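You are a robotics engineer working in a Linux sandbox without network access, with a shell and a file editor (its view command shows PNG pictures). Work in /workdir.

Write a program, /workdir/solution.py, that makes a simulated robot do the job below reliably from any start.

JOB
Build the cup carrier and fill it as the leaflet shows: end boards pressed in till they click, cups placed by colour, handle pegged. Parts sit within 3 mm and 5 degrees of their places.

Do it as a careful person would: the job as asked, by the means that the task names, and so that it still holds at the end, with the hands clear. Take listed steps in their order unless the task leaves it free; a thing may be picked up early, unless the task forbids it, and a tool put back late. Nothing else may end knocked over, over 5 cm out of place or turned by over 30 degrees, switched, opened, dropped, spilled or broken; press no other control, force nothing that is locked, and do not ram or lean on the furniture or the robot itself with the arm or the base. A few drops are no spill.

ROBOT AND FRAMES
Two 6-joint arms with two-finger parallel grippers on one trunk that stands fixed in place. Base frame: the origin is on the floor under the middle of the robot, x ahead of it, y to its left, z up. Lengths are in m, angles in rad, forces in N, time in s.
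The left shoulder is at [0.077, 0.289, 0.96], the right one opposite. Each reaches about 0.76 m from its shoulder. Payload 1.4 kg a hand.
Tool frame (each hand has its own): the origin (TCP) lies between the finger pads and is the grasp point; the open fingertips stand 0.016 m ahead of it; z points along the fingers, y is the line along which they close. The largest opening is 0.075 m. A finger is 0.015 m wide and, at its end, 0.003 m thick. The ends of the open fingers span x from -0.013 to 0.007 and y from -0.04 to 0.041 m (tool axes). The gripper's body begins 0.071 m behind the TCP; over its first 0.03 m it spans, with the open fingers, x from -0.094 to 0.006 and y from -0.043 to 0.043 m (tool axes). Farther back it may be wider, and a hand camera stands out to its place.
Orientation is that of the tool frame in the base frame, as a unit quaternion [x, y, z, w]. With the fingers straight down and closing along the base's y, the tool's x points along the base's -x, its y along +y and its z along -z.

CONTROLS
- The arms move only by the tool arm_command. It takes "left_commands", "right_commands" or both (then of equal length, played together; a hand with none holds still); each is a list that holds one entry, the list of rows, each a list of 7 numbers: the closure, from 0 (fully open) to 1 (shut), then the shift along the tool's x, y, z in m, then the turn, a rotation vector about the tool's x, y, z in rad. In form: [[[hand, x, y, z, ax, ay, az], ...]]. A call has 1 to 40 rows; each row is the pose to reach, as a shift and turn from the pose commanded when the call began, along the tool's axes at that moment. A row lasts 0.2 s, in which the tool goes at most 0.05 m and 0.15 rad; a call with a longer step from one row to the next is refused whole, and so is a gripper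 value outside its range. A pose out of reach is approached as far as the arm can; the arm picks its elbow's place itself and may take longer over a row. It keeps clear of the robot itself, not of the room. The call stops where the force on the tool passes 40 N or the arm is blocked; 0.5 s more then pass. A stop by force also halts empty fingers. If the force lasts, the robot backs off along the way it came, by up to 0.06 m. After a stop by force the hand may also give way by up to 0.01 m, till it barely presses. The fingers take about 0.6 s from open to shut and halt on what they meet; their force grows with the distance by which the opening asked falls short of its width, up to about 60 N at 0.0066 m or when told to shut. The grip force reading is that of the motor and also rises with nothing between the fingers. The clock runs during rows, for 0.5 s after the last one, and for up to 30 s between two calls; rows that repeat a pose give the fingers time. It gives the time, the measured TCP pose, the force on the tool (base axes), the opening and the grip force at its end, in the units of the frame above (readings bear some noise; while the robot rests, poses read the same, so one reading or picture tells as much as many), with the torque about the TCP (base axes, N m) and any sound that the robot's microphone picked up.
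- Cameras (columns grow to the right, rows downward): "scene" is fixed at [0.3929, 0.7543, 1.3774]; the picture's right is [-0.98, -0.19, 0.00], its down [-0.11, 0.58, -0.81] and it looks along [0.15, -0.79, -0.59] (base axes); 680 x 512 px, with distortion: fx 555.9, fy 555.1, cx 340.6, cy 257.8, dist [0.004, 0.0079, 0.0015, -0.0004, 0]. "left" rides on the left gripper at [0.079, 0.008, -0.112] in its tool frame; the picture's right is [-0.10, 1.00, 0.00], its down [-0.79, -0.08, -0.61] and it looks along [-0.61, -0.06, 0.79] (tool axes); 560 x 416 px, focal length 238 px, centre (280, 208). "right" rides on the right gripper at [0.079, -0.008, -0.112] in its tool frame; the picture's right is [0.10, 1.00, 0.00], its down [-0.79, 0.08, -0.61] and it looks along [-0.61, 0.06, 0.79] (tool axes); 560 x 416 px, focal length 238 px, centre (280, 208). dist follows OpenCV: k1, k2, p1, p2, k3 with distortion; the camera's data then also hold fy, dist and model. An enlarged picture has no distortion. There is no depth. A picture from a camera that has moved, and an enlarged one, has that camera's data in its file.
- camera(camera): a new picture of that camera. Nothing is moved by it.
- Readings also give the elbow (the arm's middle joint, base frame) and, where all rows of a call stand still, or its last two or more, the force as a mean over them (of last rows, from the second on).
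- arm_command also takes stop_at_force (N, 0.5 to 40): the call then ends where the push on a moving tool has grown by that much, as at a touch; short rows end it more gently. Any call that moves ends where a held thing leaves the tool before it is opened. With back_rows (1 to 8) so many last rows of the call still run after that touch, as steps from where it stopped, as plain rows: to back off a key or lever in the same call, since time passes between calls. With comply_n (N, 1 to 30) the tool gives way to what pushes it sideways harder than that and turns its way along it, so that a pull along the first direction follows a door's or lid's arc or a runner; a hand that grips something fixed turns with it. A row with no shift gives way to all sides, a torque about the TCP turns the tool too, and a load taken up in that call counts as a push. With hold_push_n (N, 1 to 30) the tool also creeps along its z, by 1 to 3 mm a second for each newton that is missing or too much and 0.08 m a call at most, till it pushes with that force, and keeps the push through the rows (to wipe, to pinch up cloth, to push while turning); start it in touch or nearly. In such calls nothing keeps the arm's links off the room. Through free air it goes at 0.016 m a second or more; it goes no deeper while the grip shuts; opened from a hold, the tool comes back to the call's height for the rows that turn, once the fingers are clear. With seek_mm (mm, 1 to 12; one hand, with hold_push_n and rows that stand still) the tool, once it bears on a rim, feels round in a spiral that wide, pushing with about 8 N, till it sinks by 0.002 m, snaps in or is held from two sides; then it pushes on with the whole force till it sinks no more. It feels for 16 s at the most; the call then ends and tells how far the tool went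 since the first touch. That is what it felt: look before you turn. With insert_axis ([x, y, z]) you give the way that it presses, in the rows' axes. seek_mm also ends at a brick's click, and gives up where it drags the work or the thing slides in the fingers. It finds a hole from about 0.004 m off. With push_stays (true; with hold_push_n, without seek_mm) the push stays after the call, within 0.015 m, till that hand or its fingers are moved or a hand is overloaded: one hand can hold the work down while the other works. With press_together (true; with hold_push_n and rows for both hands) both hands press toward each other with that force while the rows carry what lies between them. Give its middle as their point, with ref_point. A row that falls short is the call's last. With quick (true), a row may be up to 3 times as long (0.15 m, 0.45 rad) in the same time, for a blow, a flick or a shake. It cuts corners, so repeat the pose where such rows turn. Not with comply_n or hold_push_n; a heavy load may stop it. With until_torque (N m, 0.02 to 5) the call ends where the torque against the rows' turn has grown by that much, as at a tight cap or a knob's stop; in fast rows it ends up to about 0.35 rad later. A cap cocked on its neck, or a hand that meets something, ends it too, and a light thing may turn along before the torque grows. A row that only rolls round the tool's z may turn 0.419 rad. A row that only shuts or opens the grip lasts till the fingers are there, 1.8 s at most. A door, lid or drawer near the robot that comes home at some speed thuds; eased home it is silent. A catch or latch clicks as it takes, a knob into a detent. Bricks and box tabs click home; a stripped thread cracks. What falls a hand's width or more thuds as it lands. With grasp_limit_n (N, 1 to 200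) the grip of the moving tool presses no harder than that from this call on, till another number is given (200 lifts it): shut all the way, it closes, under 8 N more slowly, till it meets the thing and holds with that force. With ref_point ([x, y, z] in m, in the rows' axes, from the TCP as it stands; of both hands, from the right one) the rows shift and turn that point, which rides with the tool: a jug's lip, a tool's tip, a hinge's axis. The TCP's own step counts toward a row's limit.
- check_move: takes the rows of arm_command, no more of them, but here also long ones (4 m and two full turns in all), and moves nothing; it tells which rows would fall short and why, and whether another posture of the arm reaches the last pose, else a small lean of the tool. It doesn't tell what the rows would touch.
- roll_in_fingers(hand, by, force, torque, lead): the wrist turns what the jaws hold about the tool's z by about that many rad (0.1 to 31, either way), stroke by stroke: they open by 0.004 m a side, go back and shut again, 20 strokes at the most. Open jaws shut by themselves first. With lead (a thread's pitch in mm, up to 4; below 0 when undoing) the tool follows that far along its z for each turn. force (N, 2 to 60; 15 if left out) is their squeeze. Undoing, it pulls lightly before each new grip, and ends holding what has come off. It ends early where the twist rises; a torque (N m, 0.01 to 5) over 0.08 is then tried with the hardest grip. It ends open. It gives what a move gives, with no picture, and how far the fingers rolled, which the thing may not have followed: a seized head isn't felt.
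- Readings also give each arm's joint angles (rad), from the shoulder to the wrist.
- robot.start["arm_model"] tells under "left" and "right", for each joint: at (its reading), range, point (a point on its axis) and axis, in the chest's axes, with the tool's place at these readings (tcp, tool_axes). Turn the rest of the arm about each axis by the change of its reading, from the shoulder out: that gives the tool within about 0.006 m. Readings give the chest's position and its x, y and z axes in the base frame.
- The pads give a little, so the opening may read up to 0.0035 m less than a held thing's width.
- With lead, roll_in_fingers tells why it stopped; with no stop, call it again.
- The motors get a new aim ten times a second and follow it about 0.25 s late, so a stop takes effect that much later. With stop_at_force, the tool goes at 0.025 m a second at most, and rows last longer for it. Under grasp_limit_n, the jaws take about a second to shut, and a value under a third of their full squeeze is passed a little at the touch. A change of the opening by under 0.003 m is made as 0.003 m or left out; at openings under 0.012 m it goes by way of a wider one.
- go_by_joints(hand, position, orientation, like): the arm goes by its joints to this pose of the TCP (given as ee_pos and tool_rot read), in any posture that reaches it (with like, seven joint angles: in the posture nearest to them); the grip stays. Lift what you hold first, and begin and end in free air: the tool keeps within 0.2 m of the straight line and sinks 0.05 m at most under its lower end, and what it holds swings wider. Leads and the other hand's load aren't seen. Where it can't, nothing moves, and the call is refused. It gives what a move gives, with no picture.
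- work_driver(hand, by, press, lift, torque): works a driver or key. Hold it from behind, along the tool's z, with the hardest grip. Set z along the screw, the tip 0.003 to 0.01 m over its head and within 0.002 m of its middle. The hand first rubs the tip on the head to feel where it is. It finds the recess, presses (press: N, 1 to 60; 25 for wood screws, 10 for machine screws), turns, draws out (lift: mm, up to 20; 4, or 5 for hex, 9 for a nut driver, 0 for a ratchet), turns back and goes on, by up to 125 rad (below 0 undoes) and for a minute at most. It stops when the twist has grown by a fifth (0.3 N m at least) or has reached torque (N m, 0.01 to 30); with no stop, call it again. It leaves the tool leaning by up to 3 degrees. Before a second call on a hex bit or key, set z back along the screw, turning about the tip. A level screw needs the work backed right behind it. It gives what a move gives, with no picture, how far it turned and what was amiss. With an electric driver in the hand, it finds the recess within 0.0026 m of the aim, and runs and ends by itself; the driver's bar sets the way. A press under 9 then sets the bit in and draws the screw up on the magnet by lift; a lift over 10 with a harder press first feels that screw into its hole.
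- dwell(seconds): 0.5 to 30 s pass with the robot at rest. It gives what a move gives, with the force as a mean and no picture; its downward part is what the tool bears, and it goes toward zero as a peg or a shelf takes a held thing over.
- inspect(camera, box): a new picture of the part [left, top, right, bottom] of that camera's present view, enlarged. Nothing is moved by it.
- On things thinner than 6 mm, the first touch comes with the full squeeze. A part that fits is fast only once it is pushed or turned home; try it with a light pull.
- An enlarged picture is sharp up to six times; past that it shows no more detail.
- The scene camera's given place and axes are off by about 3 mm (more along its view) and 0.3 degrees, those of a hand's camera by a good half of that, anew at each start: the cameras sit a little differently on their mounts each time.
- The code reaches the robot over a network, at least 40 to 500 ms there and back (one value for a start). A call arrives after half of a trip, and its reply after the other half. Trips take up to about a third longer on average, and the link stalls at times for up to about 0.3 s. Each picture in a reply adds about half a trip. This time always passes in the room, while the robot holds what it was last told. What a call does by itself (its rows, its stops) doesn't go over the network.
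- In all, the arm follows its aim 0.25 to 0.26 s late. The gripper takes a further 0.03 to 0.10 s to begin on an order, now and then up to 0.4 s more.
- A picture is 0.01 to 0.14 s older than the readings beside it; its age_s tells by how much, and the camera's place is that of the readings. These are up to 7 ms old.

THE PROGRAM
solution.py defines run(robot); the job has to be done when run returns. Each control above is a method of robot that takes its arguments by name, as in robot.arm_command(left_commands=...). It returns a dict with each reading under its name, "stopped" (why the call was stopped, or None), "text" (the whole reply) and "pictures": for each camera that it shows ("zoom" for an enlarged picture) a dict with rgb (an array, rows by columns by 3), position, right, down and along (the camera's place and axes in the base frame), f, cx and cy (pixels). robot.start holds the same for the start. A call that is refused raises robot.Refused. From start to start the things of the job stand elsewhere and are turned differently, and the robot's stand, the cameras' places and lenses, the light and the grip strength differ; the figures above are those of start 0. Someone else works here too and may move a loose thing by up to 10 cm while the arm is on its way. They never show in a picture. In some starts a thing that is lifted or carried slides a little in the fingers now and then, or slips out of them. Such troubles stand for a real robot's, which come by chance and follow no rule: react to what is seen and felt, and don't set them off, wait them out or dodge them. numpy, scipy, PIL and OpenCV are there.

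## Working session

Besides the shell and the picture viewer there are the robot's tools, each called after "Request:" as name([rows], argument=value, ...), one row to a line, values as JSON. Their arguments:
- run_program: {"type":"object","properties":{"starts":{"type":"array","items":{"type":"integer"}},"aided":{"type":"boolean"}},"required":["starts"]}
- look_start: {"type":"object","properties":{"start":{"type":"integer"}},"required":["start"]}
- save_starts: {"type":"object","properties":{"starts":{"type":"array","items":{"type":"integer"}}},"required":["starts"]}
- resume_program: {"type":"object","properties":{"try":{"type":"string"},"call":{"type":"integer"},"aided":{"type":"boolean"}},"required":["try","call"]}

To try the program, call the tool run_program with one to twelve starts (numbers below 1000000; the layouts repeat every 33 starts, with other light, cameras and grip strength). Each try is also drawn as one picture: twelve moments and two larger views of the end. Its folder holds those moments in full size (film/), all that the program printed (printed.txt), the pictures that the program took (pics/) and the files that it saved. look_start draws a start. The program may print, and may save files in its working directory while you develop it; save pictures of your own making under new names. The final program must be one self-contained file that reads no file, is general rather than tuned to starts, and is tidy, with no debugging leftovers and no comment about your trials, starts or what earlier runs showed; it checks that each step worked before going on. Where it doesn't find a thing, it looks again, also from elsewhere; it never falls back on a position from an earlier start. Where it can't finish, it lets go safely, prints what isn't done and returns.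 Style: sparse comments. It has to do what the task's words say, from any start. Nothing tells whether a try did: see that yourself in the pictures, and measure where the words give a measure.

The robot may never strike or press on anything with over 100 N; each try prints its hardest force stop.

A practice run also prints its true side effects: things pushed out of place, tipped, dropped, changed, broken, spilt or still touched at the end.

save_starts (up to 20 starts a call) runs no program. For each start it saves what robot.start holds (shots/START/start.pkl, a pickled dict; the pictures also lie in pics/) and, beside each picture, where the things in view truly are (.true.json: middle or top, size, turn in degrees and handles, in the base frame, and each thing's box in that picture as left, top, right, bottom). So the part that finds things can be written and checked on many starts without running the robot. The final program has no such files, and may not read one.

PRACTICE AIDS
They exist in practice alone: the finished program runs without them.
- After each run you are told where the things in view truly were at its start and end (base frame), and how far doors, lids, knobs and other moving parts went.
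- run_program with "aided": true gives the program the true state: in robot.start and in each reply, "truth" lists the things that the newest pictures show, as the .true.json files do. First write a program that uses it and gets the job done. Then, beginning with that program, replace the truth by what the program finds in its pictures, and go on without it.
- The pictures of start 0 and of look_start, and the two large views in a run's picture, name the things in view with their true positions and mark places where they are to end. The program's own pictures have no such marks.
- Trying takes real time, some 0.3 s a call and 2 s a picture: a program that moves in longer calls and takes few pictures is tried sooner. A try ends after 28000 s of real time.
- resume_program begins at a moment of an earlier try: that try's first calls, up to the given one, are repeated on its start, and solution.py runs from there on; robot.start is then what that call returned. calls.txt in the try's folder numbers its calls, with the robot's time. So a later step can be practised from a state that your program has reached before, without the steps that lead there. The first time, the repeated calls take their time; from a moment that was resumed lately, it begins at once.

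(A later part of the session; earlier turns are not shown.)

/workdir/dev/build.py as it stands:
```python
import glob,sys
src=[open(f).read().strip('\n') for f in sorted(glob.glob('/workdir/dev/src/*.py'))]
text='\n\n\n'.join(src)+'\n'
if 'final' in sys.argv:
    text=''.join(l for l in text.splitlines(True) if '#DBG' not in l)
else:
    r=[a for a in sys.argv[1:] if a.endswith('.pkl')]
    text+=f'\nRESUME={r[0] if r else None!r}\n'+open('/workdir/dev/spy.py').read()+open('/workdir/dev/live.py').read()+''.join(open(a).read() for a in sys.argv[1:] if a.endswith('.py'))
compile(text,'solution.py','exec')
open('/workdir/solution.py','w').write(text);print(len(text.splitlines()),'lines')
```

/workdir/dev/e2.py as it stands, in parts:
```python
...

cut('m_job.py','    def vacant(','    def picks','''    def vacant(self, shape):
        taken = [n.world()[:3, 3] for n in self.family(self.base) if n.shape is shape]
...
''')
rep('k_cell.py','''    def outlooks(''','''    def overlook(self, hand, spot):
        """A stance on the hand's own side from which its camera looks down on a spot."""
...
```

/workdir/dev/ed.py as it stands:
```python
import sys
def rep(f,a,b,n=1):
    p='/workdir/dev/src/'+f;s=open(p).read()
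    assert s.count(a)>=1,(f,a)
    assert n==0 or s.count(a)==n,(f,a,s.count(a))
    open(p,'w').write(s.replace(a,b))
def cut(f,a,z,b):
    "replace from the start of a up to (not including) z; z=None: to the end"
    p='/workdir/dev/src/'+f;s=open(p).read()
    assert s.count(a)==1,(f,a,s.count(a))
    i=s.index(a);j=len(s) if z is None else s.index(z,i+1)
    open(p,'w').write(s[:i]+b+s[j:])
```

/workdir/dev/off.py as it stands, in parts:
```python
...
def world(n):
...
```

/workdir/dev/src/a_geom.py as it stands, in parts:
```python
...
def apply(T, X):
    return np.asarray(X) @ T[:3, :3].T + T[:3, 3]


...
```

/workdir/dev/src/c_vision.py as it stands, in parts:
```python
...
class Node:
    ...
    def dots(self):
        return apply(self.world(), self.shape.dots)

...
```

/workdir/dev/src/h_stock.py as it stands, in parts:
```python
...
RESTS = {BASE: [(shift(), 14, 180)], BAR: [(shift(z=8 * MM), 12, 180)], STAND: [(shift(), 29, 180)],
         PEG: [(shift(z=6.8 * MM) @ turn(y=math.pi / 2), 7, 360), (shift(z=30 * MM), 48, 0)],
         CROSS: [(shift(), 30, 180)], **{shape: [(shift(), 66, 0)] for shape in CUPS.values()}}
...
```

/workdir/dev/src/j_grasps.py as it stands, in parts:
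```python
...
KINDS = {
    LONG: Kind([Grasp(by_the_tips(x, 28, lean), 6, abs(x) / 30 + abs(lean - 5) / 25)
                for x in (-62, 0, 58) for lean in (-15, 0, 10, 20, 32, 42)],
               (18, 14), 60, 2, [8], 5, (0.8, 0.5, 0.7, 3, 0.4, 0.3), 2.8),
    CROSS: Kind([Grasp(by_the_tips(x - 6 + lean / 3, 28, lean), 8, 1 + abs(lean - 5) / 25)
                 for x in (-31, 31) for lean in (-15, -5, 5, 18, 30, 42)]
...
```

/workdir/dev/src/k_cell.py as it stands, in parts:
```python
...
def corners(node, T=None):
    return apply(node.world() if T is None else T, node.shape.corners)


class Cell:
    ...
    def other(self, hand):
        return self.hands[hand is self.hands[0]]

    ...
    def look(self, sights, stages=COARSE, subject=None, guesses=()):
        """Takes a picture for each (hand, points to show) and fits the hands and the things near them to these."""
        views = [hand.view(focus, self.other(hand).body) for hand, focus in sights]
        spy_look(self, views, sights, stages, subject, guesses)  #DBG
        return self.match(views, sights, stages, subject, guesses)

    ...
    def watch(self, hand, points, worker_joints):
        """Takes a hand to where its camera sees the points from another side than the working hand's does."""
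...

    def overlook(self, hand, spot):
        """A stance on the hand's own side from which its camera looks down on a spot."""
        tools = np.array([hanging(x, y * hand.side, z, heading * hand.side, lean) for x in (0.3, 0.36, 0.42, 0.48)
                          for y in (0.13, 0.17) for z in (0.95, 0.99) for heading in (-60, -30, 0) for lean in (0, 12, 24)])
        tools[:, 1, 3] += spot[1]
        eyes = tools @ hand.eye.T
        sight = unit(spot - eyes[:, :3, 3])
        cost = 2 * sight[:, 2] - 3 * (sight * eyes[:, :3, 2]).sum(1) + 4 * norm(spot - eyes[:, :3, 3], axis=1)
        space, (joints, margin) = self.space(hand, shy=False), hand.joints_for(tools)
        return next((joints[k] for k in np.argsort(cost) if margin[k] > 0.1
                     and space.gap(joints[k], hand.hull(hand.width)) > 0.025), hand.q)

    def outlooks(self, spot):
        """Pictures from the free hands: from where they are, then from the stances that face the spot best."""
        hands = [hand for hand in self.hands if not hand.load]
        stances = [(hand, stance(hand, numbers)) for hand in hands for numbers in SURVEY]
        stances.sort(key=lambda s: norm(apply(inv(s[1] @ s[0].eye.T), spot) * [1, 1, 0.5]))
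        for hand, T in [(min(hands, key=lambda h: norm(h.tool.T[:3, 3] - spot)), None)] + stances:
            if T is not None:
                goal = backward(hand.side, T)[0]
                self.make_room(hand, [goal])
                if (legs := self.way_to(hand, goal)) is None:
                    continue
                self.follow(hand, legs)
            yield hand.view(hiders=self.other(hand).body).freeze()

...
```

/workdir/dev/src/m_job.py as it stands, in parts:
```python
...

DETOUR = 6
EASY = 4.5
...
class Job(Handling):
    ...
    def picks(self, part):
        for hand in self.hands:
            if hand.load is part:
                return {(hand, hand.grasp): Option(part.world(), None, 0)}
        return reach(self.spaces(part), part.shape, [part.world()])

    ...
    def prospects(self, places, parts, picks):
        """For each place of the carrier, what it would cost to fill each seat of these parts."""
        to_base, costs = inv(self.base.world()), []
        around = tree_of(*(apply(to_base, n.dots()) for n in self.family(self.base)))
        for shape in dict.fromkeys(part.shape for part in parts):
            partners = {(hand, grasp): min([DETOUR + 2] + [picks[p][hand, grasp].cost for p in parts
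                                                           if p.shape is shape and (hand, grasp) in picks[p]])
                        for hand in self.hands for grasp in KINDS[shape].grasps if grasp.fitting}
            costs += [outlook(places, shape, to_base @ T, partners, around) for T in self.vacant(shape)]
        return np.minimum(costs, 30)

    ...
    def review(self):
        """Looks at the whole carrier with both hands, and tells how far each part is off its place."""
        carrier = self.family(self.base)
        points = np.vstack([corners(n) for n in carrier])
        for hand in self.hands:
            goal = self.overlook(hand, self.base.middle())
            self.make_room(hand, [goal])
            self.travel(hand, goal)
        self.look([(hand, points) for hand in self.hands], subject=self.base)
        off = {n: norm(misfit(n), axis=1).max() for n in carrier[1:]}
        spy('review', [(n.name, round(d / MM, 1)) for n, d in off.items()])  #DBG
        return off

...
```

```bash
cd /workdir/dev; python - <<'E'
from ed import *
cut('k_cell.py','    def overlook(','    def outlooks(','')
cut('m_job.py','''        points = np.vstack([corners(n) for n in carrier])''','''        off = {n''','''        tops = np.vstack([apply(n.world(), n.shape.dots[n.facing_up()][::25]) for n in carrier if n.shape.hue != 'wood'])
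        hands = [hand for hand in self.hands if self.watch(hand, tops, [self.other(hand).q])] or self.hands
        self.look([(hand, np.vstack([corners(n) for n in carrier])) for hand in hands], subject=self.base)
''')
rep('m_job.py','n.shape.dots[n.facing_up()][::25]','n.shape.dots[n.shape.facing[:, 2] > 0.9][::15]')
E
export OMP_NUM_THREADS=1; python off2.py "[3]" v | cut -c1-200; cat off.py | head -40
```

```text
  . PLAN L left True 2.7 [ -4.8   0.   45.3   0.  160.    0. ] 0.013342072590184783 0.02000612648153883 [0.6041 1.0818 0.9685 0.8378 1.8134 0.7475]
  . drag 9.2 13.9 (array([516., -51., 730.,   0.,   0.,  10.]), array([440., -80., 730.,  -0.,  -0., -95.]), 'L', 'left')
  . drag 5.5 8.5 None
  . PLAN L left True 2.7 [ -4.8   0.   45.3   0.  160.    0. ] 0.013342072590184682 0.02000612648153894 [ 0.8363  0.9047  1.3085  0.6855  1.3176 -0.7907]
  . drag 2.7 5.7 None
  . PLAN L left True 2.7 [ -4.8   0.   45.3   0.  160.    0. ] 0.014007729979412431 0.02002866937156169 [ 0.7558  1.142   0.8482  0.9294  1.2991 -0.8719]
  . drag 8.0 11.0 None
  . PLAN X left True 3.7 [-35.2   0.   45.2   0.  162.    0. ] 0.014031979372617461 0.016999490806823656 [0.7958 0.9146 1.2537 0.7314 1.7733 0.6839]
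  . drag 8.0 11.0 None
  . PLAN X left True 8.0 [-45.1   0.   47.    0.  128.    0. ] 0.008786030730878972 0.006706273206868001 [1.049  0.8237 1.6323 0.0535 2.2735 0.7231]
  . drag 12.2 15.2 None
  . PLAN E left True 3.9 [ -2.4   0.  113.2   0.  164.    0. ] 0.0065552900918562544 0.03 [0.6438 0.8179 1.1823 0.9025 1.7169 0.539 ]
  . drag 8.3 11.3 None
 3 [0.52,-0.05,10] Ll3 [0.44,-0.08,85] Ll3 Ll3 Xl4 Xl8 El4 FAILED the E is out of reach (24s)
from dbg import *
class R0:
    def __init__(s,n): s.start=load(n)
def world(n):
    r=R0(n);H=[Hand(r,'left',1),Hand(r,'right',-1)]
    for h in H: h.q=h.goal=backward(h.side,stance(h,PARKED))[0];h.refresh()
    S=Stock.__new__(Stock);tr=truth(n);N=tnodes(tr)
    S.base=loose('base',BASE,N['base'].T);S.rack=loose('rack',RACK,N['rack'].T)
    S.plates=[Node(nm,s,parent=seated(shift(0,(k-3)*.036,.006),S.rack.parent,IN_RACK)) for k,(nm,s) in enumerate(zip('LLLXXEE',[LONG]*3+[CROSS]*2+[END]*2))]
    C=[N[k].T for k in N if k[0]=='c'];rng=np.random.default_rng(n);rng.shuffle(C)
    S.cups=[loose('c',CUPS[h],T) for T,h in zip(C,['blue','green','white']*2)]
    S.bar=loose('B',BAR,shift(z=-.008)@N['bar'].T);S.pegs=[]
    for t in tr:
        if t['name']=='handle peg':
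            p=loose('p',PEG,flat(*t['centre'][:2],rng.uniform(0,7)));S.pegs.append(p)
            if not t['tilt']: p.T=shift(z=.03)
    S.things=[S.base,S.rack,*S.plates,*S.cups,S.bar,*S.pegs]
    return H,S
if __name__=='__main__':
  for n in range(int(sys.argv[1]),33,2):
    H,S=world(n);t=time.time();out=''
    if len(sys.argv)>2: S.base.parent.T=flat(*eval(sys.argv[2]))
    free={k:list(v) for k,v in PLACES.items()}
    for p in [*S.plates,*sorted(S.cups,key=lambda c:c.shape.hue=='white'),S.bar,*S.pegs]:
        if not free[p.shape]: continue
        sp=[Space(h,[x for x in S.things if x is not p]) for h in H];B=S.base.world()
        picks=reach(sp,p.shape,[p.world()]);puts=reach(sp,p.shape,[B@T for T in free[p.shape]],True)
        b=pair(picks,puts);k=0
        if b[1]: k=int(np.argmin([norm((B@T)[:3,3]-b[4].part[:3,3]) for T in free[p.shape]]));out+=f' {p.name}{b[1].name[0]}{b[0]:<4.1f}'
        else: out+=f' {p.name}'+('-' if picks else 'P')+('-' if puts else 'Q')+'***'
        p.T=np.eye(4);p.parent=Node('s',T=free[p.shape].pop(k),parent=S.base.parent)
    print(f'{n:2d} {B[0,3]:.2f} {B[1,3]:5.2f} {wrap(yaw_of(B)/DEG-90,180)+90:4.0f}',out,round(time.time()-t),flush=True)
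```

```bash
cd /workdir/dev; python - <<'E'
from ed import *
cut('m_job.py','''            partners = {(hand, grasp): min(''','''            costs += [''','''            keys = [(hand, grasp) for hand in self.hands for grasp in KINDS[shape].grasps if grasp.fitting]
            partners = {key: DETOUR for key in keys if shape in RESTS}
            for part, key in itertools.product(parts, keys):
                if part.shape is shape and key in picks[part]:
                    partners[key] = min(partners.get(key, np.inf), picks[part][key].cost)
''')
rep('m_job.py','DETOUR = 6','DETOUR = 8')
E
export OMP_NUM_THREADS=1; python off2.py "[21]" & python off2.py "[3]"; wait; python build.py; (nohup python off2.py "range(33)" > dry33.txt 2>&1 &)
```

```text
21 [0.55,0.01,165] Ll3 [0.52,0.00,135] Ll3 Ll3 [0.50,0.02,45] [0.44,0.04,90] Xl3 Xl8 El3 El2 [0.50,0.02,45] cr2 cr4 cr2 cl3 ~cr1 cr4 ~cr3 cr5 FAILED the B is out of reach (59s)
 3 [0.52,-0.05,10] Ll3 [0.44,-0.08,85] Ll3 Ll3 Xl4 Xl8 [0.42,-0.04,85] El4 El6 cr2 cr3 cr6 cr1 cr2 cr10 FAILED the B is out of reach (63s)
2130 lines
```

Request:
run_program(starts=[0,1,5,12,15,16])

```text
start 0: the program ran to its end; ended at 665 s after 369 calls; force stops 0; side effects: none; picture: runs/022_start0/film.png
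truly, at the start (base frame, m): carrier base middle [0.545, 0.001, 0.737], turned 2.0 degrees; long slat middle [0.549, 0.226, 0.761], turned 28.0 degrees; long slat middle [0.565, 0.194, 0.761], turned 28.0 degrees; long slat middle [0.582, 0.162, 0.761], turned 28.0 degrees; cross slat middle [0.515, 0.29, 0.757], turned -62.0 degrees; cross slat middle [0.532, 0.258, 0.757], turned -62.0 degrees; tall tea cup middle [0.396, -0.245, 0.766], turned -97.0 degrees; tall tea cup middle [0.543, -0.332, 0.766], turned 21.0 degrees; tall tea cup middle [0.428, -0.321, 0.766], turned 84.0 degrees; tall tea cup middle [0.518, -0.185, 0.766], turned -84.0 degrees; tall tea cup middle [0.609, -0.191, 0.766], turned -4.0 degrees; tall tea cup middle [0.589, -0.418, 0.766], turned -80.0 degrees; handle bar middle [0.653, -0.356, 0.738], turned -84.0 degrees; handle peg middle [0.379, -0.417, 0.737], turned 164.0 degrees; handle peg middle [0.496, -0.498, 0.737], turned -126.0 degrees; end board middle [0.482, 0.354, 0.805], turned -62.0 degrees
truly, at the end (base frame, m): carrier base middle [0.418, 0.056, 0.737], turned -83.0 degrees; long slat middle [0.479, 0.064, 0.761], turned -83.0 degrees; long slat middle [0.356, 0.047, 0.761], turned -82.0 degrees; long slat middle [0.418, 0.055, 0.761], turned -83.0 degrees; cross slat middle [0.422, 0.025, 0.765], turned -82.0 degrees; cross slat middle [0.414, 0.086, 0.765], turned -82.0 degrees; tall tea cup middle [0.396, -0.245, 0.766], turned -97.0 degrees; tall tea cup middle [0.479, -0.249, 0.766], turned 99.0 degrees; tall tea cup middle [0.428, -0.321, 0.766], turned 84.0 degrees; tall tea cup middle [0.518, -0.185, 0.766], turned -84.0 degrees; tall tea cup middle [0.609, -0.191, 0.766], turned -4.0 degrees; tall tea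 cup middle [0.589, -0.418, 0.766], turned -80.0 degrees; handle bar middle [0.653, -0.356, 0.738], turned -84.0 degrees; handle peg middle [0.379, -0.417, 0.737], turned 164.0 degrees; handle peg middle [0.496, -0.498, 0.737], turned -126.0 degrees; end board middle [0.43, -0.036, 0.806], turned -82.0 degrees
the base is not where it was
the right hand has no clear way back
the left hand has no clear way back
the left hand has no clear way back
the left hand has no clear way back
the left hand has no clear way back
the left hand has no clear way back
the left hand has no clear way back
the left hand has no clear way back
the left hand has no clear way back
the left hand has no clear way back
the left hand has no clear way back
the left hand has no clear way back
the left hand has no clear way back
the left hand has no clear way back
the left hand has no clear way back
the left hand has no clear way back
the left hand has no clear way back
the left hand has no clear way back
the left hand has no clear way back
the left hand has no clear way back
the left hand has no clear way back
the left hand has no clear way back
the left hand has no clear way back
the left hand has no clear way back
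the left hand has no clear way back
the left hand has no clear way back
the left hand has no clear way back
the left hand has no clear way back
the left hand has no clear way back
the left hand has no clear way back
the left hand has no clear way back
the left hand has no clear way back
the left hand has no clear way back
the left hand has no clear way back
the left hand has no clear way back
the left hand has no clear way back
the left hand has no clear way back
the left hand has no clear way back
the left hand has no clear way back
the left hand has no clear way back
the left hand has no clear way back
the left hand has no clear way back
the left hand has no clear way back
the left hand has no clear way back
the left hand has no clear way back
the left hand has no clear way back
the left hand has no clear way back
the left hand has no clear way back
the left hand has no clear way back
the left hand has no clear way back
the left hand has no clear way back
the left hand has no clear way back
the left hand has no clear way back
the left hand has no clear way back
the left hand has no clear way back
the left hand has no clear way back
the left hand has no clear way back
the left hand has no clear way back
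the left hand has no clear way back
the left hand has no clear way back
the left hand has no clear way back
giving up: too many goes, the last trouble: the left hand has no clear way back
the left hand has no clear way back
not put in: green cup, green cup, blue cup, blue cup, white cup, white cup, handle bar, peg, peg

start 1: the program ran to its end; ended at 2867 s after 1427 calls; force stops 4, the hardest at 71 N; side effects: none; picture: runs/022_start1/film.png
truly, at the start (base frame, m): carrier base middle [0.449, -0.005, 0.737], turned 9.0 degrees; long slat middle [0.536, 0.221, 0.761], turned -21.0 degrees; long slat middle [0.523, 0.188, 0.761], turned -21.0 degrees; long slat middle [0.51, 0.154, 0.761], turned -21.0 degrees; cross slat middle [0.562, 0.289, 0.757], turned -111.0 degrees; cross slat middle [0.549, 0.255, 0.757], turned -111.0 degrees; tall tea cup middle [0.388, -0.175, 0.766], turned 101.0 degrees; tall tea cup middle [0.407, -0.3, 0.766], turned -160.0 degrees; tall tea cup middle [0.363, -0.426, 0.766], turned 133.0 degrees; tall tea cup middle [0.469, -0.153, 0.766], turned -124.0 degrees; tall tea cup middle [0.581, -0.162, 0.766], turned -103.0 degrees; tall tea cup middle [0.524, -0.273, 0.766], turned -42.0 degrees; handle bar middle [0.631, -0.345, 0.738], turned -85.0 degrees; handle peg middle [0.405, -0.5, 0.737], turned 46.0 degrees; handle peg middle [0.457, -0.372, 0.737], turned 55.0 degrees; end board middle [0.588, 0.356, 0.805], turned -111.0 degrees
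truly, at the end (base frame, m): carrier base middle [0.499, 0.11, 0.737], turned -91.0 degrees; long slat middle [0.499, 0.111, 0.761], turned -91.0 degrees; long slat middle [0.437, 0.112, 0.761], turned -91.0 degrees; long slat middle [0.561, 0.109, 0.761], turned -91.0 degrees; cross slat middle [0.498, 0.08, 0.765], turned -91.0 degrees; cross slat middle [0.499, 0.141, 0.765], turned -91.0 degrees; tall tea cup middle [0.531, 0.05, 0.78], turned 150.0 degrees; tall tea cup middle [0.47, 0.174, 0.78], turned -102.0 degrees; tall tea cup middle [0.469, 0.115, 0.78], turned -140.0 degrees; tall tea cup middle [0.53, 0.113, 0.78], turned -127.0 degrees; tall tea cup middle [0.532, 0.173, 0.78], turned -12.0 degrees; tall tea cup middle [0.469, 0.053, 0.78], turned 3.0 degrees; handle bar middle [0.507, 0.079, 0.846], turned 80.0 degrees; handle peg middle [0.509, -0.1, 0.737], turned -10.0 degrees; handle peg middle [0.414, 0.27, 0.737], turned -29.0 degrees; end board middle [0.497, 0.017, 0.806], turned 89.0 degrees
the cross slat slid in the fingers
the handle bar is not where it was
the peg does not go in
the peg does not go in
the peg is not where it was
the base is not where it was
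the peg is not where it was
the peg is not where it was
the peg is not where it was
the peg is not where it was
the peg is not where it was
the peg is not where it was
the peg is not where it was
the peg is not where it was
the peg is not where it was
the peg is not where it was
the peg is not where it was
the peg is not where it was
the peg is not where it was
the peg is not where it was
the peg is not where it was
the peg is not where it was
the peg is not where it was
the peg is not where it was
the peg is not where it was
the peg slid in the fingers
the peg slid in the fingers
the peg is not where it was
giving up: the peg was not found

start 5: the program ran to its end; ended at 1430 s after 924 calls; force stops 0; side effects: none; picture: runs/022_start5/film.png
truly, at the start (base frame, m): carrier base middle [0.543, 0.094, 0.737], turned 87.0 degrees; long slat middle [0.483, 0.329, 0.761], turned 12.0 degrees; long slat middle [0.49, 0.294, 0.761], turned 12.0 degrees; long slat middle [0.498, 0.259, 0.761], turned 12.0 degrees; cross slat middle [0.467, 0.399, 0.757], turned -78.0 degrees; cross slat middle [0.475, 0.364, 0.757], turned -78.0 degrees; tall tea cup middle [0.368, -0.149, 0.766], turned -37.0 degrees; tall tea cup middle [0.448, -0.218, 0.766], turned -3.0 degrees; tall tea cup middle [0.402, -0.329, 0.766], turned 159.0 degrees; tall tea cup middle [0.588, -0.135, 0.766], turned 55.0 degrees; tall tea cup middle [0.504, -0.097, 0.766], turned -128.0 degrees; tall tea cup middle [0.566, -0.231, 0.766], turned 34.0 degrees; handle bar middle [0.478, -0.43, 0.738], turned -177.0 degrees; handle peg middle [0.478, -0.31, 0.761], turned -2.0 degrees; handle peg middle [0.602, -0.355, 0.737], turned 26.0 degrees; end board middle [0.451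, 0.47, 0.805], turned -78.0 degrees
truly, at the end (base frame, m): carrier base middle [0.414, 0.049, 0.737], turned 102.0 degrees; long slat middle [0.354, 0.036, 0.761], turned -78.0 degrees; long slat middle [0.414, 0.049, 0.761], turned -78.0 degrees; long slat middle [0.475, 0.062, 0.761], turned -78.0 degrees; cross slat middle [0.421, 0.019, 0.765], turned -78.0 degrees; cross slat middle [0.407, 0.079, 0.765], turned -78.0 degrees; tall tea cup middle [0.371, 0.104, 0.78], turned 4.0 degrees; tall tea cup middle [0.457, -0.004, 0.78], turned 67.0 degrees; tall tea cup middle [0.384, 0.043, 0.78], turned -116.0 degrees; tall tea cup middle [0.443, 0.055, 0.78], turned 96.0 degrees; tall tea cup middle [0.432, 0.114, 0.78], turned -163.0 degrees; tall tea cup middle [0.399, -0.019, 0.78], turned 149.0 degrees; handle bar middle [0.414, 0.05, 0.857], turned -78.0 degrees; handle peg middle [0.436, -0.055, 0.866], turned 98.0 degrees; handle peg middle [0.391, 0.154, 0.866], turned 157.0 degrees; end board middle [0.434, -0.042, 0.806], turned -77.0 degrees
the carrier is built, filled and pegged

start 12: the program ran to its end; ended at 162 s after 82 calls; force stops 0; side effects: none; picture: runs/022_start12/film.png
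truly, at the start (base frame, m): carrier base middle [0.421, -0.002, 0.737], turned 97.0 degrees; long slat middle [0.424, 0.287, 0.761], turned 7.0 degrees; long slat middle [0.428, 0.251, 0.761], turned 7.0 degrees; long slat middle [0.432, 0.215, 0.761], turned 7.0 degrees; cross slat middle [0.415, 0.358, 0.757], turned -83.0 degrees; cross slat middle [0.419, 0.323, 0.757], turned -83.0 degrees; tall tea cup middle [0.273, -0.196, 0.766], turned 102.0 degrees; tall tea cup middle [0.376, -0.262, 0.766], turned -148.0 degrees; tall tea cup middle [0.251, -0.276, 0.766], turned 5.0 degrees; tall tea cup middle [0.503, -0.203, 0.766], turned -6.0 degrees; tall tea cup middle [0.392, -0.179, 0.766], turned -83.0 degrees; tall tea cup middle [0.559, -0.311, 0.766], turned -34.0 degrees; handle bar middle [0.561, 0.037, 0.738], turned 84.0 degrees; handle peg middle [0.439, -0.369, 0.737], turned -45.0 degrees; handle peg middle [0.342, -0.395, 0.761], turned 107.0 degrees; end board middle [0.406, 0.43, 0.805], turned -83.0 degrees
truly, at the end (base frame, m): carrier base middle [0.421, -0.002, 0.737], turned 97.0 degrees; long slat middle [0.359, -0.009, 0.761], turned -83.0 degrees; long slat middle [0.428, 0.251, 0.761], turned 7.0 degrees; long slat middle [0.251, 0.069, 0.755], turned -83.0 degrees; cross slat middle [0.415, 0.358, 0.757], turned -83.0 degrees; cross slat middle [0.419, 0.323, 0.757], turned -83.0 degrees; tall tea cup middle [0.273, -0.196, 0.766], turned 102.0 degrees; tall tea cup middle [0.376, -0.262, 0.766], turned -148.0 degrees; tall tea cup middle [0.251, -0.276, 0.766], turned 5.0 degrees; tall tea cup middle [0.503, -0.203, 0.766], turned -6.0 degrees; tall tea cup middle [0.392, -0.179, 0.766], turned -83.0 degrees; tall tea cup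 middle [0.559, -0.311, 0.766], turned -34.0 degrees; handle bar middle [0.561, 0.037, 0.738], turned 84.0 degrees; handle peg middle [0.439, -0.369, 0.737], turned -45.0 degrees; handle peg middle [0.342, -0.395, 0.761], turned 107.0 degrees; end board middle [0.406, 0.43, 0.805], turned -83.0 degrees
the long slat slid in the fingers
giving up: the long slat is out of reach
not put in: long slat, long slat, cross slat, cross slat, end board, end board, green cup, green cup, blue cup, blue cup, white cup, white cup, handle bar, peg, peg

start 15: the program ran to its end; ended at 1516 s after 879 calls; force stops 0; side effects: none; picture: runs/022_start15/film.png
truly, at the start (base frame, m): carrier base middle [0.598, -0.062, 0.737], turned -6.0 degrees; long slat middle [0.431, 0.289, 0.761], turned -4.0 degrees; long slat middle [0.428, 0.253, 0.761], turned -4.0 degrees; long slat middle [0.426, 0.217, 0.761], turned -4.0 degrees; cross slat middle [0.435, 0.361, 0.757], turned -94.0 degrees; cross slat middle [0.433, 0.325, 0.757], turned -94.0 degrees; tall tea cup middle [0.369, -0.203, 0.766], turned -72.0 degrees; tall tea cup middle [0.484, -0.299, 0.766], turned 1.0 degrees; tall tea cup middle [0.351, -0.333, 0.766], turned 116.0 degrees; tall tea cup middle [0.61, -0.212, 0.766], turned 2.0 degrees; tall tea cup middle [0.448, -0.224, 0.766], turned -20.0 degrees; tall tea cup middle [0.567, -0.285, 0.766], turned -10.0 degrees; handle bar middle [0.751, -0.356, 0.738], turned 36.0 degrees; handle peg middle [0.427, -0.35, 0.737], turned -101.0 degrees; handle peg middle [0.591, -0.421, 0.737], turned -47.0 degrees; end board middle [0.44, 0.433, 0.805], turned -94.0 degrees
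truly, at the end (base frame, m): carrier base middle [0.486, 0.021, 0.737], turned -128.0 degrees; long slat middle [0.486, 0.021, 0.761], turned -129.0 degrees; long slat middle [0.534, -0.018, 0.761], turned -129.0 degrees; long slat middle [0.437, 0.06, 0.761], turned -128.0 degrees; cross slat middle [0.466, -0.003, 0.765], turned -128.0 degrees; cross slat middle [0.505, 0.045, 0.765], turned -129.0 degrees; tall tea cup middle [0.472, -0.046, 0.78], turned -8.0 degrees; tall tea cup middle [0.501, 0.09, 0.78], turned 51.0 degrees; tall tea cup middle [0.462, 0.04, 0.78], turned 152.0 degrees; tall tea cup middle [0.51, 0.001, 0.78], turned -8.0 degrees; tall tea cup middle [0.423, -0.009, 0.78], turned 47.0 degrees; tall tea cup middle [0.549, 0.05, 0.78], turned 56.0 degrees; handle bar middle [0.478, -0.009, 0.846], turned 41.0 degrees; handle peg middle [0.427, -0.35, 0.737], turned -101.0 degrees; handle peg middle [0.427, -0.066, 0.869], turned 106.0 degrees; end board middle [0.428, -0.052, 0.806], turned -128.0 degrees
the long slat does not go in
the long slat slid in the fingers
the peg is not where it was
giving up: the peg was not found
not put in: peg

start 16: the program ran to its end; ended at 1294 s after 720 calls; force stops 0; side effects: none; picture: runs/022_start16/film.png
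truly, at the start (base frame, m): carrier base middle [0.468, -0.023, 0.737], turned 38.0 degrees; long slat middle [0.541, 0.246, 0.761], turned -26.0 degrees; long slat middle [0.525, 0.213, 0.761], turned -26.0 degrees; long slat middle [0.51, 0.181, 0.761], turned -26.0 degrees; cross slat middle [0.573, 0.31, 0.757], turned -116.0 degrees; cross slat middle [0.557, 0.278, 0.757], turned -116.0 degrees; tall tea cup middle [0.349, -0.199, 0.766], turned 83.0 degrees; tall tea cup middle [0.5, -0.35, 0.766], turned 6.0 degrees; tall tea cup middle [0.421, -0.276, 0.766], turned 17.0 degrees; tall tea cup middle [0.685, -0.069, 0.766], turned -170.0 degrees; tall tea cup middle [0.517, -0.214, 0.766], turned 6.0 degrees; tall tea cup middle [0.6, -0.263, 0.766], turned 42.0 degrees; handle bar middle [0.675, -0.261, 0.738], turned -83.0 degrees; handle peg middle [0.396, -0.433, 0.761], turned -33.0 degrees; handle peg middle [0.555, -0.41, 0.737], turned 2.0 degrees; end board middle [0.604, 0.375, 0.805], turned -116.0 degrees
truly, at the end (base frame, m): carrier base middle [0.41, 0.001, 0.737], turned 97.0 degrees; long slat middle [0.472, 0.008, 0.761], turned -83.0 degrees; long slat middle [0.411, 0.0, 0.761], turned -83.0 degrees; long slat middle [0.349, -0.007, 0.761], turned 97.0 degrees; cross slat middle [0.414, -0.03, 0.765], turned -83.0 degrees; cross slat middle [0.406, 0.031, 0.765], turned -83.0 degrees; tall tea cup middle [0.373, 0.06, 0.78], turned 133.0 degrees; tall tea cup middle [0.449, -0.057, 0.78], turned 103.0 degrees; tall tea cup middle [0.441, 0.004, 0.78], turned 67.0 degrees; tall tea cup middle [0.381, -0.003, 0.78], turned -147.0 degrees; tall tea cup middle [0.387, -0.063, 0.78], turned 166.0 degrees; tall tea cup middle [0.434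, 0.067, 0.78], turned 153.0 degrees; handle bar middle [0.41, 0.0, 0.857], turned 97.0 degrees; handle peg middle [0.396, -0.433, 0.761], turned -33.0 degrees; handle peg middle [0.555, -0.41, 0.737], turned 2.0 degrees; end board middle [0.422, -0.092, 0.806], turned -83.0 degrees
giving up: the peg was not found
not put in: peg, peg
```

```bash
cd /workdir
cat dev/dry33.txt | cut -c1-190; echo; grep -n "UPSET" runs/022_start0/log.txt | head -3; grep -B22 -A12 -m1 "UPSET" runs/022_start0/log.txt | cut -c1-190; echo; tail -22 runs/022_start12/log.txt | cut -c1-200
```

```text
 0 [0.55,0.00,2] Ll3 [0.44,-0.02,107] Ll3 Ll3 Xl3 Xl9 El3 El4 cr3 cr4 cr5 cr1 cr3 ~cr1 cl5 RAKEr ~Br2 Bl5 pr7 ~pr5 pr7 (128s)
 1 [0.45,-0.01,9] Ll2 [0.46,0.00,144] Ll2 Ll2 [0.46,0.00,24] Xl3 Xl8 El4 El4 cr2 cr3 cr4 cr5 cr1 cr3 [0.54,-0.08,144] RAKEr ~Br2 Br5 pr8 ~pr4 pl5 (80s)
 2 [0.47,0.02,179] Ll2 [0.40,0.04,119] Ll2 Ll2 Xl3 Xl9 El3 El1 [0.36,0.04,89] cr2 cr3 cr5 cr5 cr1 cr2 Br7 pr6 pr7 (75s)
 3 [0.52,-0.05,10] Ll3 [0.44,-0.08,85] Ll3 Ll3 Xl4 Xl8 [0.42,-0.04,85] El4 El6 cr2 cr3 cr6 cr1 cr2 cr10 FAILED the B is out of reach (62s)
 4 [0.52,-0.02,80] Ll3 [0.40,0.00,95] Ll3 Ll3 Xl3 Xl8 El5 El2 cr2 cr3 cr4 cr1 cr2 cr7 RAKEr ~Br2 Br6 pr3 pr7 (67s)
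 5 [0.54,0.09,87] Ll2 [0.40,0.06,87] Ll2 Ll2 Xl3 Xl8 El3 El1 cr2 cr3 cr4 cr1 cr7 cr2 Br6 pr4 ~pr7 pr6 (65s)
 6 [0.47,0.05,148] Ll2 [0.38,0.04,88] Ll2 Ll2 Xl3 Xl10 El3 El1 cr2 cr3 cr5 cr6 cr1 cl2 RAKEr Br7 pr6 pr8 (77s)
 7 [0.47,-0.02,97] Ll2 [0.38,0.02,97] Ll2 Ll2 Xl3 Xl8 El3 El2 cr2 cr3 cr5 cr1 cr7 cl3 ~Br1 Br6 pr3 pr7 (77s)
 8 [0.47,0.02,17] Ll2 [0.38,0.02,107] Ll2 Ll2 Xl3 Xl8 El3 El2 cr2 cr3 cr4 cl5 cr1 cr3 RAKEr Br8 pr3 pr6 (88s)
 9 [0.42,0.02,169] Ll2 [0.38,0.04,94] Ll2 Ll2 Xl3 Xl8 El3 El1 cr2 cl2 cr4 cr1 cr2 cr7 Br8 pr7 pr8 (89s)
10 [0.47,-0.02,101] Ll2 Ll3 Ll3 Xl3 Xl8 El3 [0.36,0.00,86] El1 cr2 cr3 cr4 cr5 cr1 cr2 ~Br2 Br8 pr6 pr8 (80s)
11 [0.52,-0.06,0] Ll2 [0.38,0.00,105] Ll2 Ll2 Xl3 Xl8 El4 El2 cr2 cr3 cr5 cr1 cr2 cr7 RAKEr ~Br2 Br5 pr8 ~pr4 pr7 (82s)
12 [0.42,-0.00,97] Ll2 Ll2 Ll3 Xl3 Xl9 El3 El4 cr2 cr3 cr5 cr1 cr2 cr7 Bl9 pr4 pr8 (66s)
13 [0.46,0.05,145] Ll2 [0.40,0.04,100] Ll2 Ll2 Xl3 Xl8 El3 El2 cr2 cr3 cr5 cr1 cr7 cr4 RAKEr Br8 pr7 (70s)
14 [0.36,0.03,135] Ll2 Ll2 Ll2 Xl3 Xl9 El3 El2 [0.36,0.02,60] cr2 cl4 cr5 cr5 cr1 cr3 Br6 pr5 pr8 (82s)
15 [0.60,-0.06,174] Ll4 [0.40,0.00,84] Ll2 Ll2 Xl3 Xl8 El3 El2 cr2 cr3 cl5 cr5 cr1 cr2 Br10 pr8 pr9 (70s)
16 [0.47,-0.02,38] Ll2 [0.40,0.00,98] Ll2 Ll2 Xl3 Xl8 El4 El2 cr2 cr3 cr1 cr7 cr2 ~cr3 cr4 RAKEr ~Br2 Br5 pr4 pr10 (65s)
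17 [0.46,-0.01,162] Ll2 [0.38,0.00,102] Ll2 Ll2 Xl3 Xl9 El3 El3 cr2 cr3 cr5 cr1 cr6 cr4 RAKEr ~Br2 Br5 pr6 pr7 (65s)
18 [0.42,0.07,109] Ll2 Ll2 Ll2 Xl3 [0.36,0.00,109] Xl9 El3 El3 cr2 cr3 cl4 cr5 cr1 cr3 Br11 pr6 ~pr3 pr7 (69s)
19 [0.49,0.01,5] Ll2 [0.40,0.04,95] Ll2 Ll2 Xl3 Xl8 El3 El2 [0.40,0.04,80] cr2 cr3 cr4 cr5 cr1 cr4 RAKEl ~Bl2 Br6 pr6 ~pr3 pl6 (74s)
20 [0.39,0.02,140] Ll2 Ll2 Ll2 Xl3 [0.38,0.00,80] Xl8 El4 El1 cr2 cr3 cr5 cr5 cr1 cr2 Br7 pr7 ~pr3 pl6 (75s)
21 [0.55,0.01,165] Ll3 [0.52,0.00,135] Ll3 Ll3 [0.50,0.02,45] [0.44,0.04,90] Xl3 Xl8 El3 El2 [0.50,0.02,45] cr2 cr4 cr2 cl3 ~cr1 cr4 ~cr3 cr5 FAILED the B is out of reach (56s)
22 [0.44,0.03,106] Ll2 Ll2 Ll2 Xl3 Xl8 El3 El4 [0.42,0.00,61] cr2 cr3 cr4 cr5 cr2 cr5 RAKEl ~Bl1 Br6 pr5 ~pr3 pr6 (70s)
23 [0.48,0.04,178] Ll2 [0.38,0.02,88] Ll2 Ll2 Xl3 Xl8 El3 El1 cr2 cr3 cr5 cr5 cr1 cr3 RAKEr Br7 pr6 pr11 (70s)
24 [0.55,0.04,105] Ll2 [0.38,0.02,90] Ll2 Ll2 Xl3 Xl8 El3 El1 cr2 cr3 cr5 cr5 cr1 cl3 RAKEr Br8 pr6 pr8 (74s)
25 [0.48,0.01,3] Ll2 [0.38,0.04,93] Ll2 Ll2 Xl3 Xl8 El3 El1 cr2 cl2 cr4 cr1 cr7 cr2 RAKEr Br7 pr7 ~pr3 pr7 (70s)
26 [0.47,-0.04,152] Ll2 [0.40,-0.02,92] Ll3 Ll3 Xl3 Xl8 El3 El4 cr2 cr3 cr5 cr6 cr1 cr3 RAKEr Br6 pr8 ~pr4 pr7 (76s)
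27 [0.54,0.00,13] Ll3 [0.42,0.02,103] Ll2 Ll3 Xl3 Xl8 El3 El3 cr2 cr3 cr5 cr1 cr3 cr9 ~Br2 Br5 pr3 ~pr5 pr7 (63s)
28 [0.40,0.05,9] Ll2 [0.38,0.06,54] Ll2 Ll2 Xl3 Xl10 El3 El0 cr2 cr3 cr4 cr5 cr1 cr3 [0.42,0.08,84] Bl6 pr5 pr9 (66s)
29 [0.54,0.05,150] Ll2 [0.42,0.02,90] Ll3 Ll3 Xl3 Xl8 El4 El2 cr2 cr3 cr5 cr1 cr7 cr2 RAKEr Br9 pr3 pr8 (64s)
30 [0.49,0.01,167] Ll2 [0.42,0.02,107] Ll2 Ll2 Xl3 Xl9 El4 El3 cr3 cr3 cr5 cr1 cr3 cr10 RAKEr ~Br2 Br5 pr7 ~pr4 pr7 (63s)
31 [0.47,0.04,13] Ll2 [0.38,0.02,88] Ll2 Ll2 Xl3 Xl8 El4 El1 cr2 cr3 cr4 cr5 cr1 cl3 RAKEr Br8 pr6 pr8 (69s)
32 [0.41,-0.03,106] Ll2 Ll2 Ll3 Xl3 Xl9 El3 El4 cr2 cr3 cr5 cr1 cr7 cr3 RAKEr ~Br2 Br5 pr7 pr11 (68s)

262:360 614s UPSET the base is not where it was
265:361 614s UPSET the right hand has no clear way back
268:361 614s UPSET the left hand has no clear way back
328 512s      seen [ 0.5  0.   0.  -0.   0.2 -0. ] [-1.   2.  -0.5] [0. 0. 0. 0. 0. 0.]
328 512s SITS end board 0.0009660165926071482
328 512s checkpoint
328 512s drag 47.0 46.0 None
328 512s PLAN green cup right True 2.5 [ -3.2   0.   73.    0.  168.    0. ] 0.03 0.00850313361227204 [ 0.5542  0.8268  1.2799  0.9111  1.417  -0.7983]
329 523s travel right [0, 2, 1]
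332 530s look [1.7] [0.8] 4 [-1.8  2.4 -1.7  0.1 -0.  -0.2] [0.79]
334 532s look [3.0] [0.83] 3 [ 0.5  0.1  1.4  0.1 -0.6 -0. ] [0.83]
336 535s at [ 0.   0.1 -0.5 -0.  -0.  -0.1]
337 538s shut 0.0479 [ 1.9  0.2  3.1  0.   0.2 -0. ]
340 549s travel right [0, 2, 4]
342 558s watch (2.4846693133720468, 668) [ 0.2342 -0.0804 -0.0341]
344 569s travel left [0, 2, 2]
348 579s look [1.7, 1.3] [0.84, 0.84] 4 [ 0.   0.3 -0.2 -0.2 -0.1 -0. ] [ 2.6 -0.5  0.4  0.1  0.6  0.1] [0.0, 0.0, 0.0, 0.0, 0.0, 0.0, 0.0]
348 579s      seen [-456.    93.3  185.1    5.7    8.3  -78.4] [ 0.7 -0.6  0.4] [0. 0. 0. 0. 0. 0.]
353 602s look [2.7, 1.9] [0.4, 0.43] 14 [ 0.8 -0.1 -1.6 -0.1  0.3 -0.1] [ 1.7 -0.  -0.4  0.1  0.4  0.1] [0.48, 0.44, 0.49, 0.43, 0.47, 0.4, 0.44]
353 602s      seen [-22.2   2.1  53.5   0.6   2.5  -0.6] [-1.5 -3.5  0.1] [-1.5  0.3  2.1 -0.1 -0.8 -0.1]
354 606s      again [-21.8   2.   53.3   0.8   3.   -0.6] [-2.7 -4.7  2.6]
355 608s      again [-21.6   1.6  53.4   0.7   3.   -0.5] [-2.2 -6.2  3.6]
356 610s      in [-17.   -4.7  43.4  -0.7   2.3  -0.6] [ 2.4 -3.5  9.4]
357 613s      shaken [-16.4  -3.2  42.3  -0.5   2.3  -0.7] [ 0.3 -3.7  8.3]
360 614s look [2.6, 2.1] [0.45, 0.4] 25 [-0.3  0.2 -2.2 -0.3 -0.2  0.1] [ 0.4  0.   1.2  0.  -0.1 -0.2] [0.58]
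360 614s UPSET the base is not where it was
360 614s checkpoint
361 614s again base 1 0.43 [ 0.463  -0.0153  0.737 ]
361 614s UPSET the right hand has no clear way back
361 614s checkpoint
361 614s PLAN green cup right True 2.4 [ -3.2   0.   73.    0.  168.    0. ] None 0.008838142417546409 [ 0.5511  0.8491  1.2541  0.9227  1.4189 -0.8025]
361 614s UPSET the left hand has no clear way back
361 614s checkpoint
361 614s PLAN green cup right True 2.4 [ -3.2   0.   73.    0.  168.    0. ] None 0.008838142417546409 [ 0.5511  0.8491  1.2541  0.9227  1.4189 -0.8025]
361 614s UPSET the left hand has no clear way back
361 614s checkpoint
361 614s PLAN green cup right True 2.4 [ -3.2   0.   73.    0.  168.    0. ] None 0.008838142417546409 [ 0.5511  0.8491  1.2541  0.9227  1.4189 -0.8025]
361 614s UPSET the left hand has no clear way back

53 93s      pressed [-1.3 -0.2 -0.5  0.  -0.1  0.3] [-1.1  1.3  3.7]
56 94s look [1.3, 4.0] [0.76, 0.86] 2 [-0.9 -0.5  0.1  0.2 -0.1  0.2] [-0.6  0.  -0.7 -0.1  0.2  0.1] [0.75]
56 94s      seen [-0.6  0.2  1.2  0.7  0.3  0.1] [-1.7  1.9 -0.2] [ 0.3 -0.2 -0.4 -0.3  0.  -0. ]
61 99s look [1.4, 4.0] [0.8, 0.84] 2 [-0.7  0.1 -1.5 -0.1 -0.2  0. ] [ 0.1  0.4  0.2 -0.  -0.  -0. ] [0.77, 0.63, 0.55]
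61 99s      seen [-0.3  0.1  0.7 -0.   0.1  0.1] [-0.3  0.5 -0.8] [0. 0. 0. 0. 0. 0.]
61 99s SITS long slat 0.0008843864882734426
61 99s checkpoint
61 99s PLAN long slat left True 1.9 [  0.8   0.   44.    0.  180.    0. ] 0.013636041809071443 0.02000811071536166 [ 0.7637  1.0793  0.9735  1.0465  1.5517 -0.6831]
62 102s travel left [0, 1, 0]
64 108s look [1.3] [0.77] 7 [ 0.5 -0.3 -0.7  0.2 -0.2 -0. ] [0.64]
66 110s look [1.4] [0.75] 7 [-0.   0.1  0.6 -0.1  0.1  0. ] [0.61]
67 112s at [-0.1  0.4 -0.4 -0.2  0.   0. ]
68 114s shut 0.0051 [-0.6  0.3 -0.4  0.  -0.1  0.1]
69 116s travel left [0, 1, 0]
70 122s watch (1.760785208187146, 1725) [ 0.1768  0.2836 -0.1588]
70 122s travel right [0, 1, 0]
73 125s look [1.3, 2.8] [0.78, 0.72] 28 [ 0.7  2.   0.3 -0.1  0.2 -0.1] [ 1.3  0.4  0.   0.3  0.1 -0.1] [0.59]
73 125s      seen [ 0.7  4.7 16.   1.4 -5.1  0.9] [-2.3  1.7 -0.1] [ 2.4  0.1 11.7 -1.5 -5.1 -0.3]
73 125s UPSET the long slat slid in the fingers
73 125s checkpoint
73 125s travel left [5, 2, 5]
82 162s end 196 35
```

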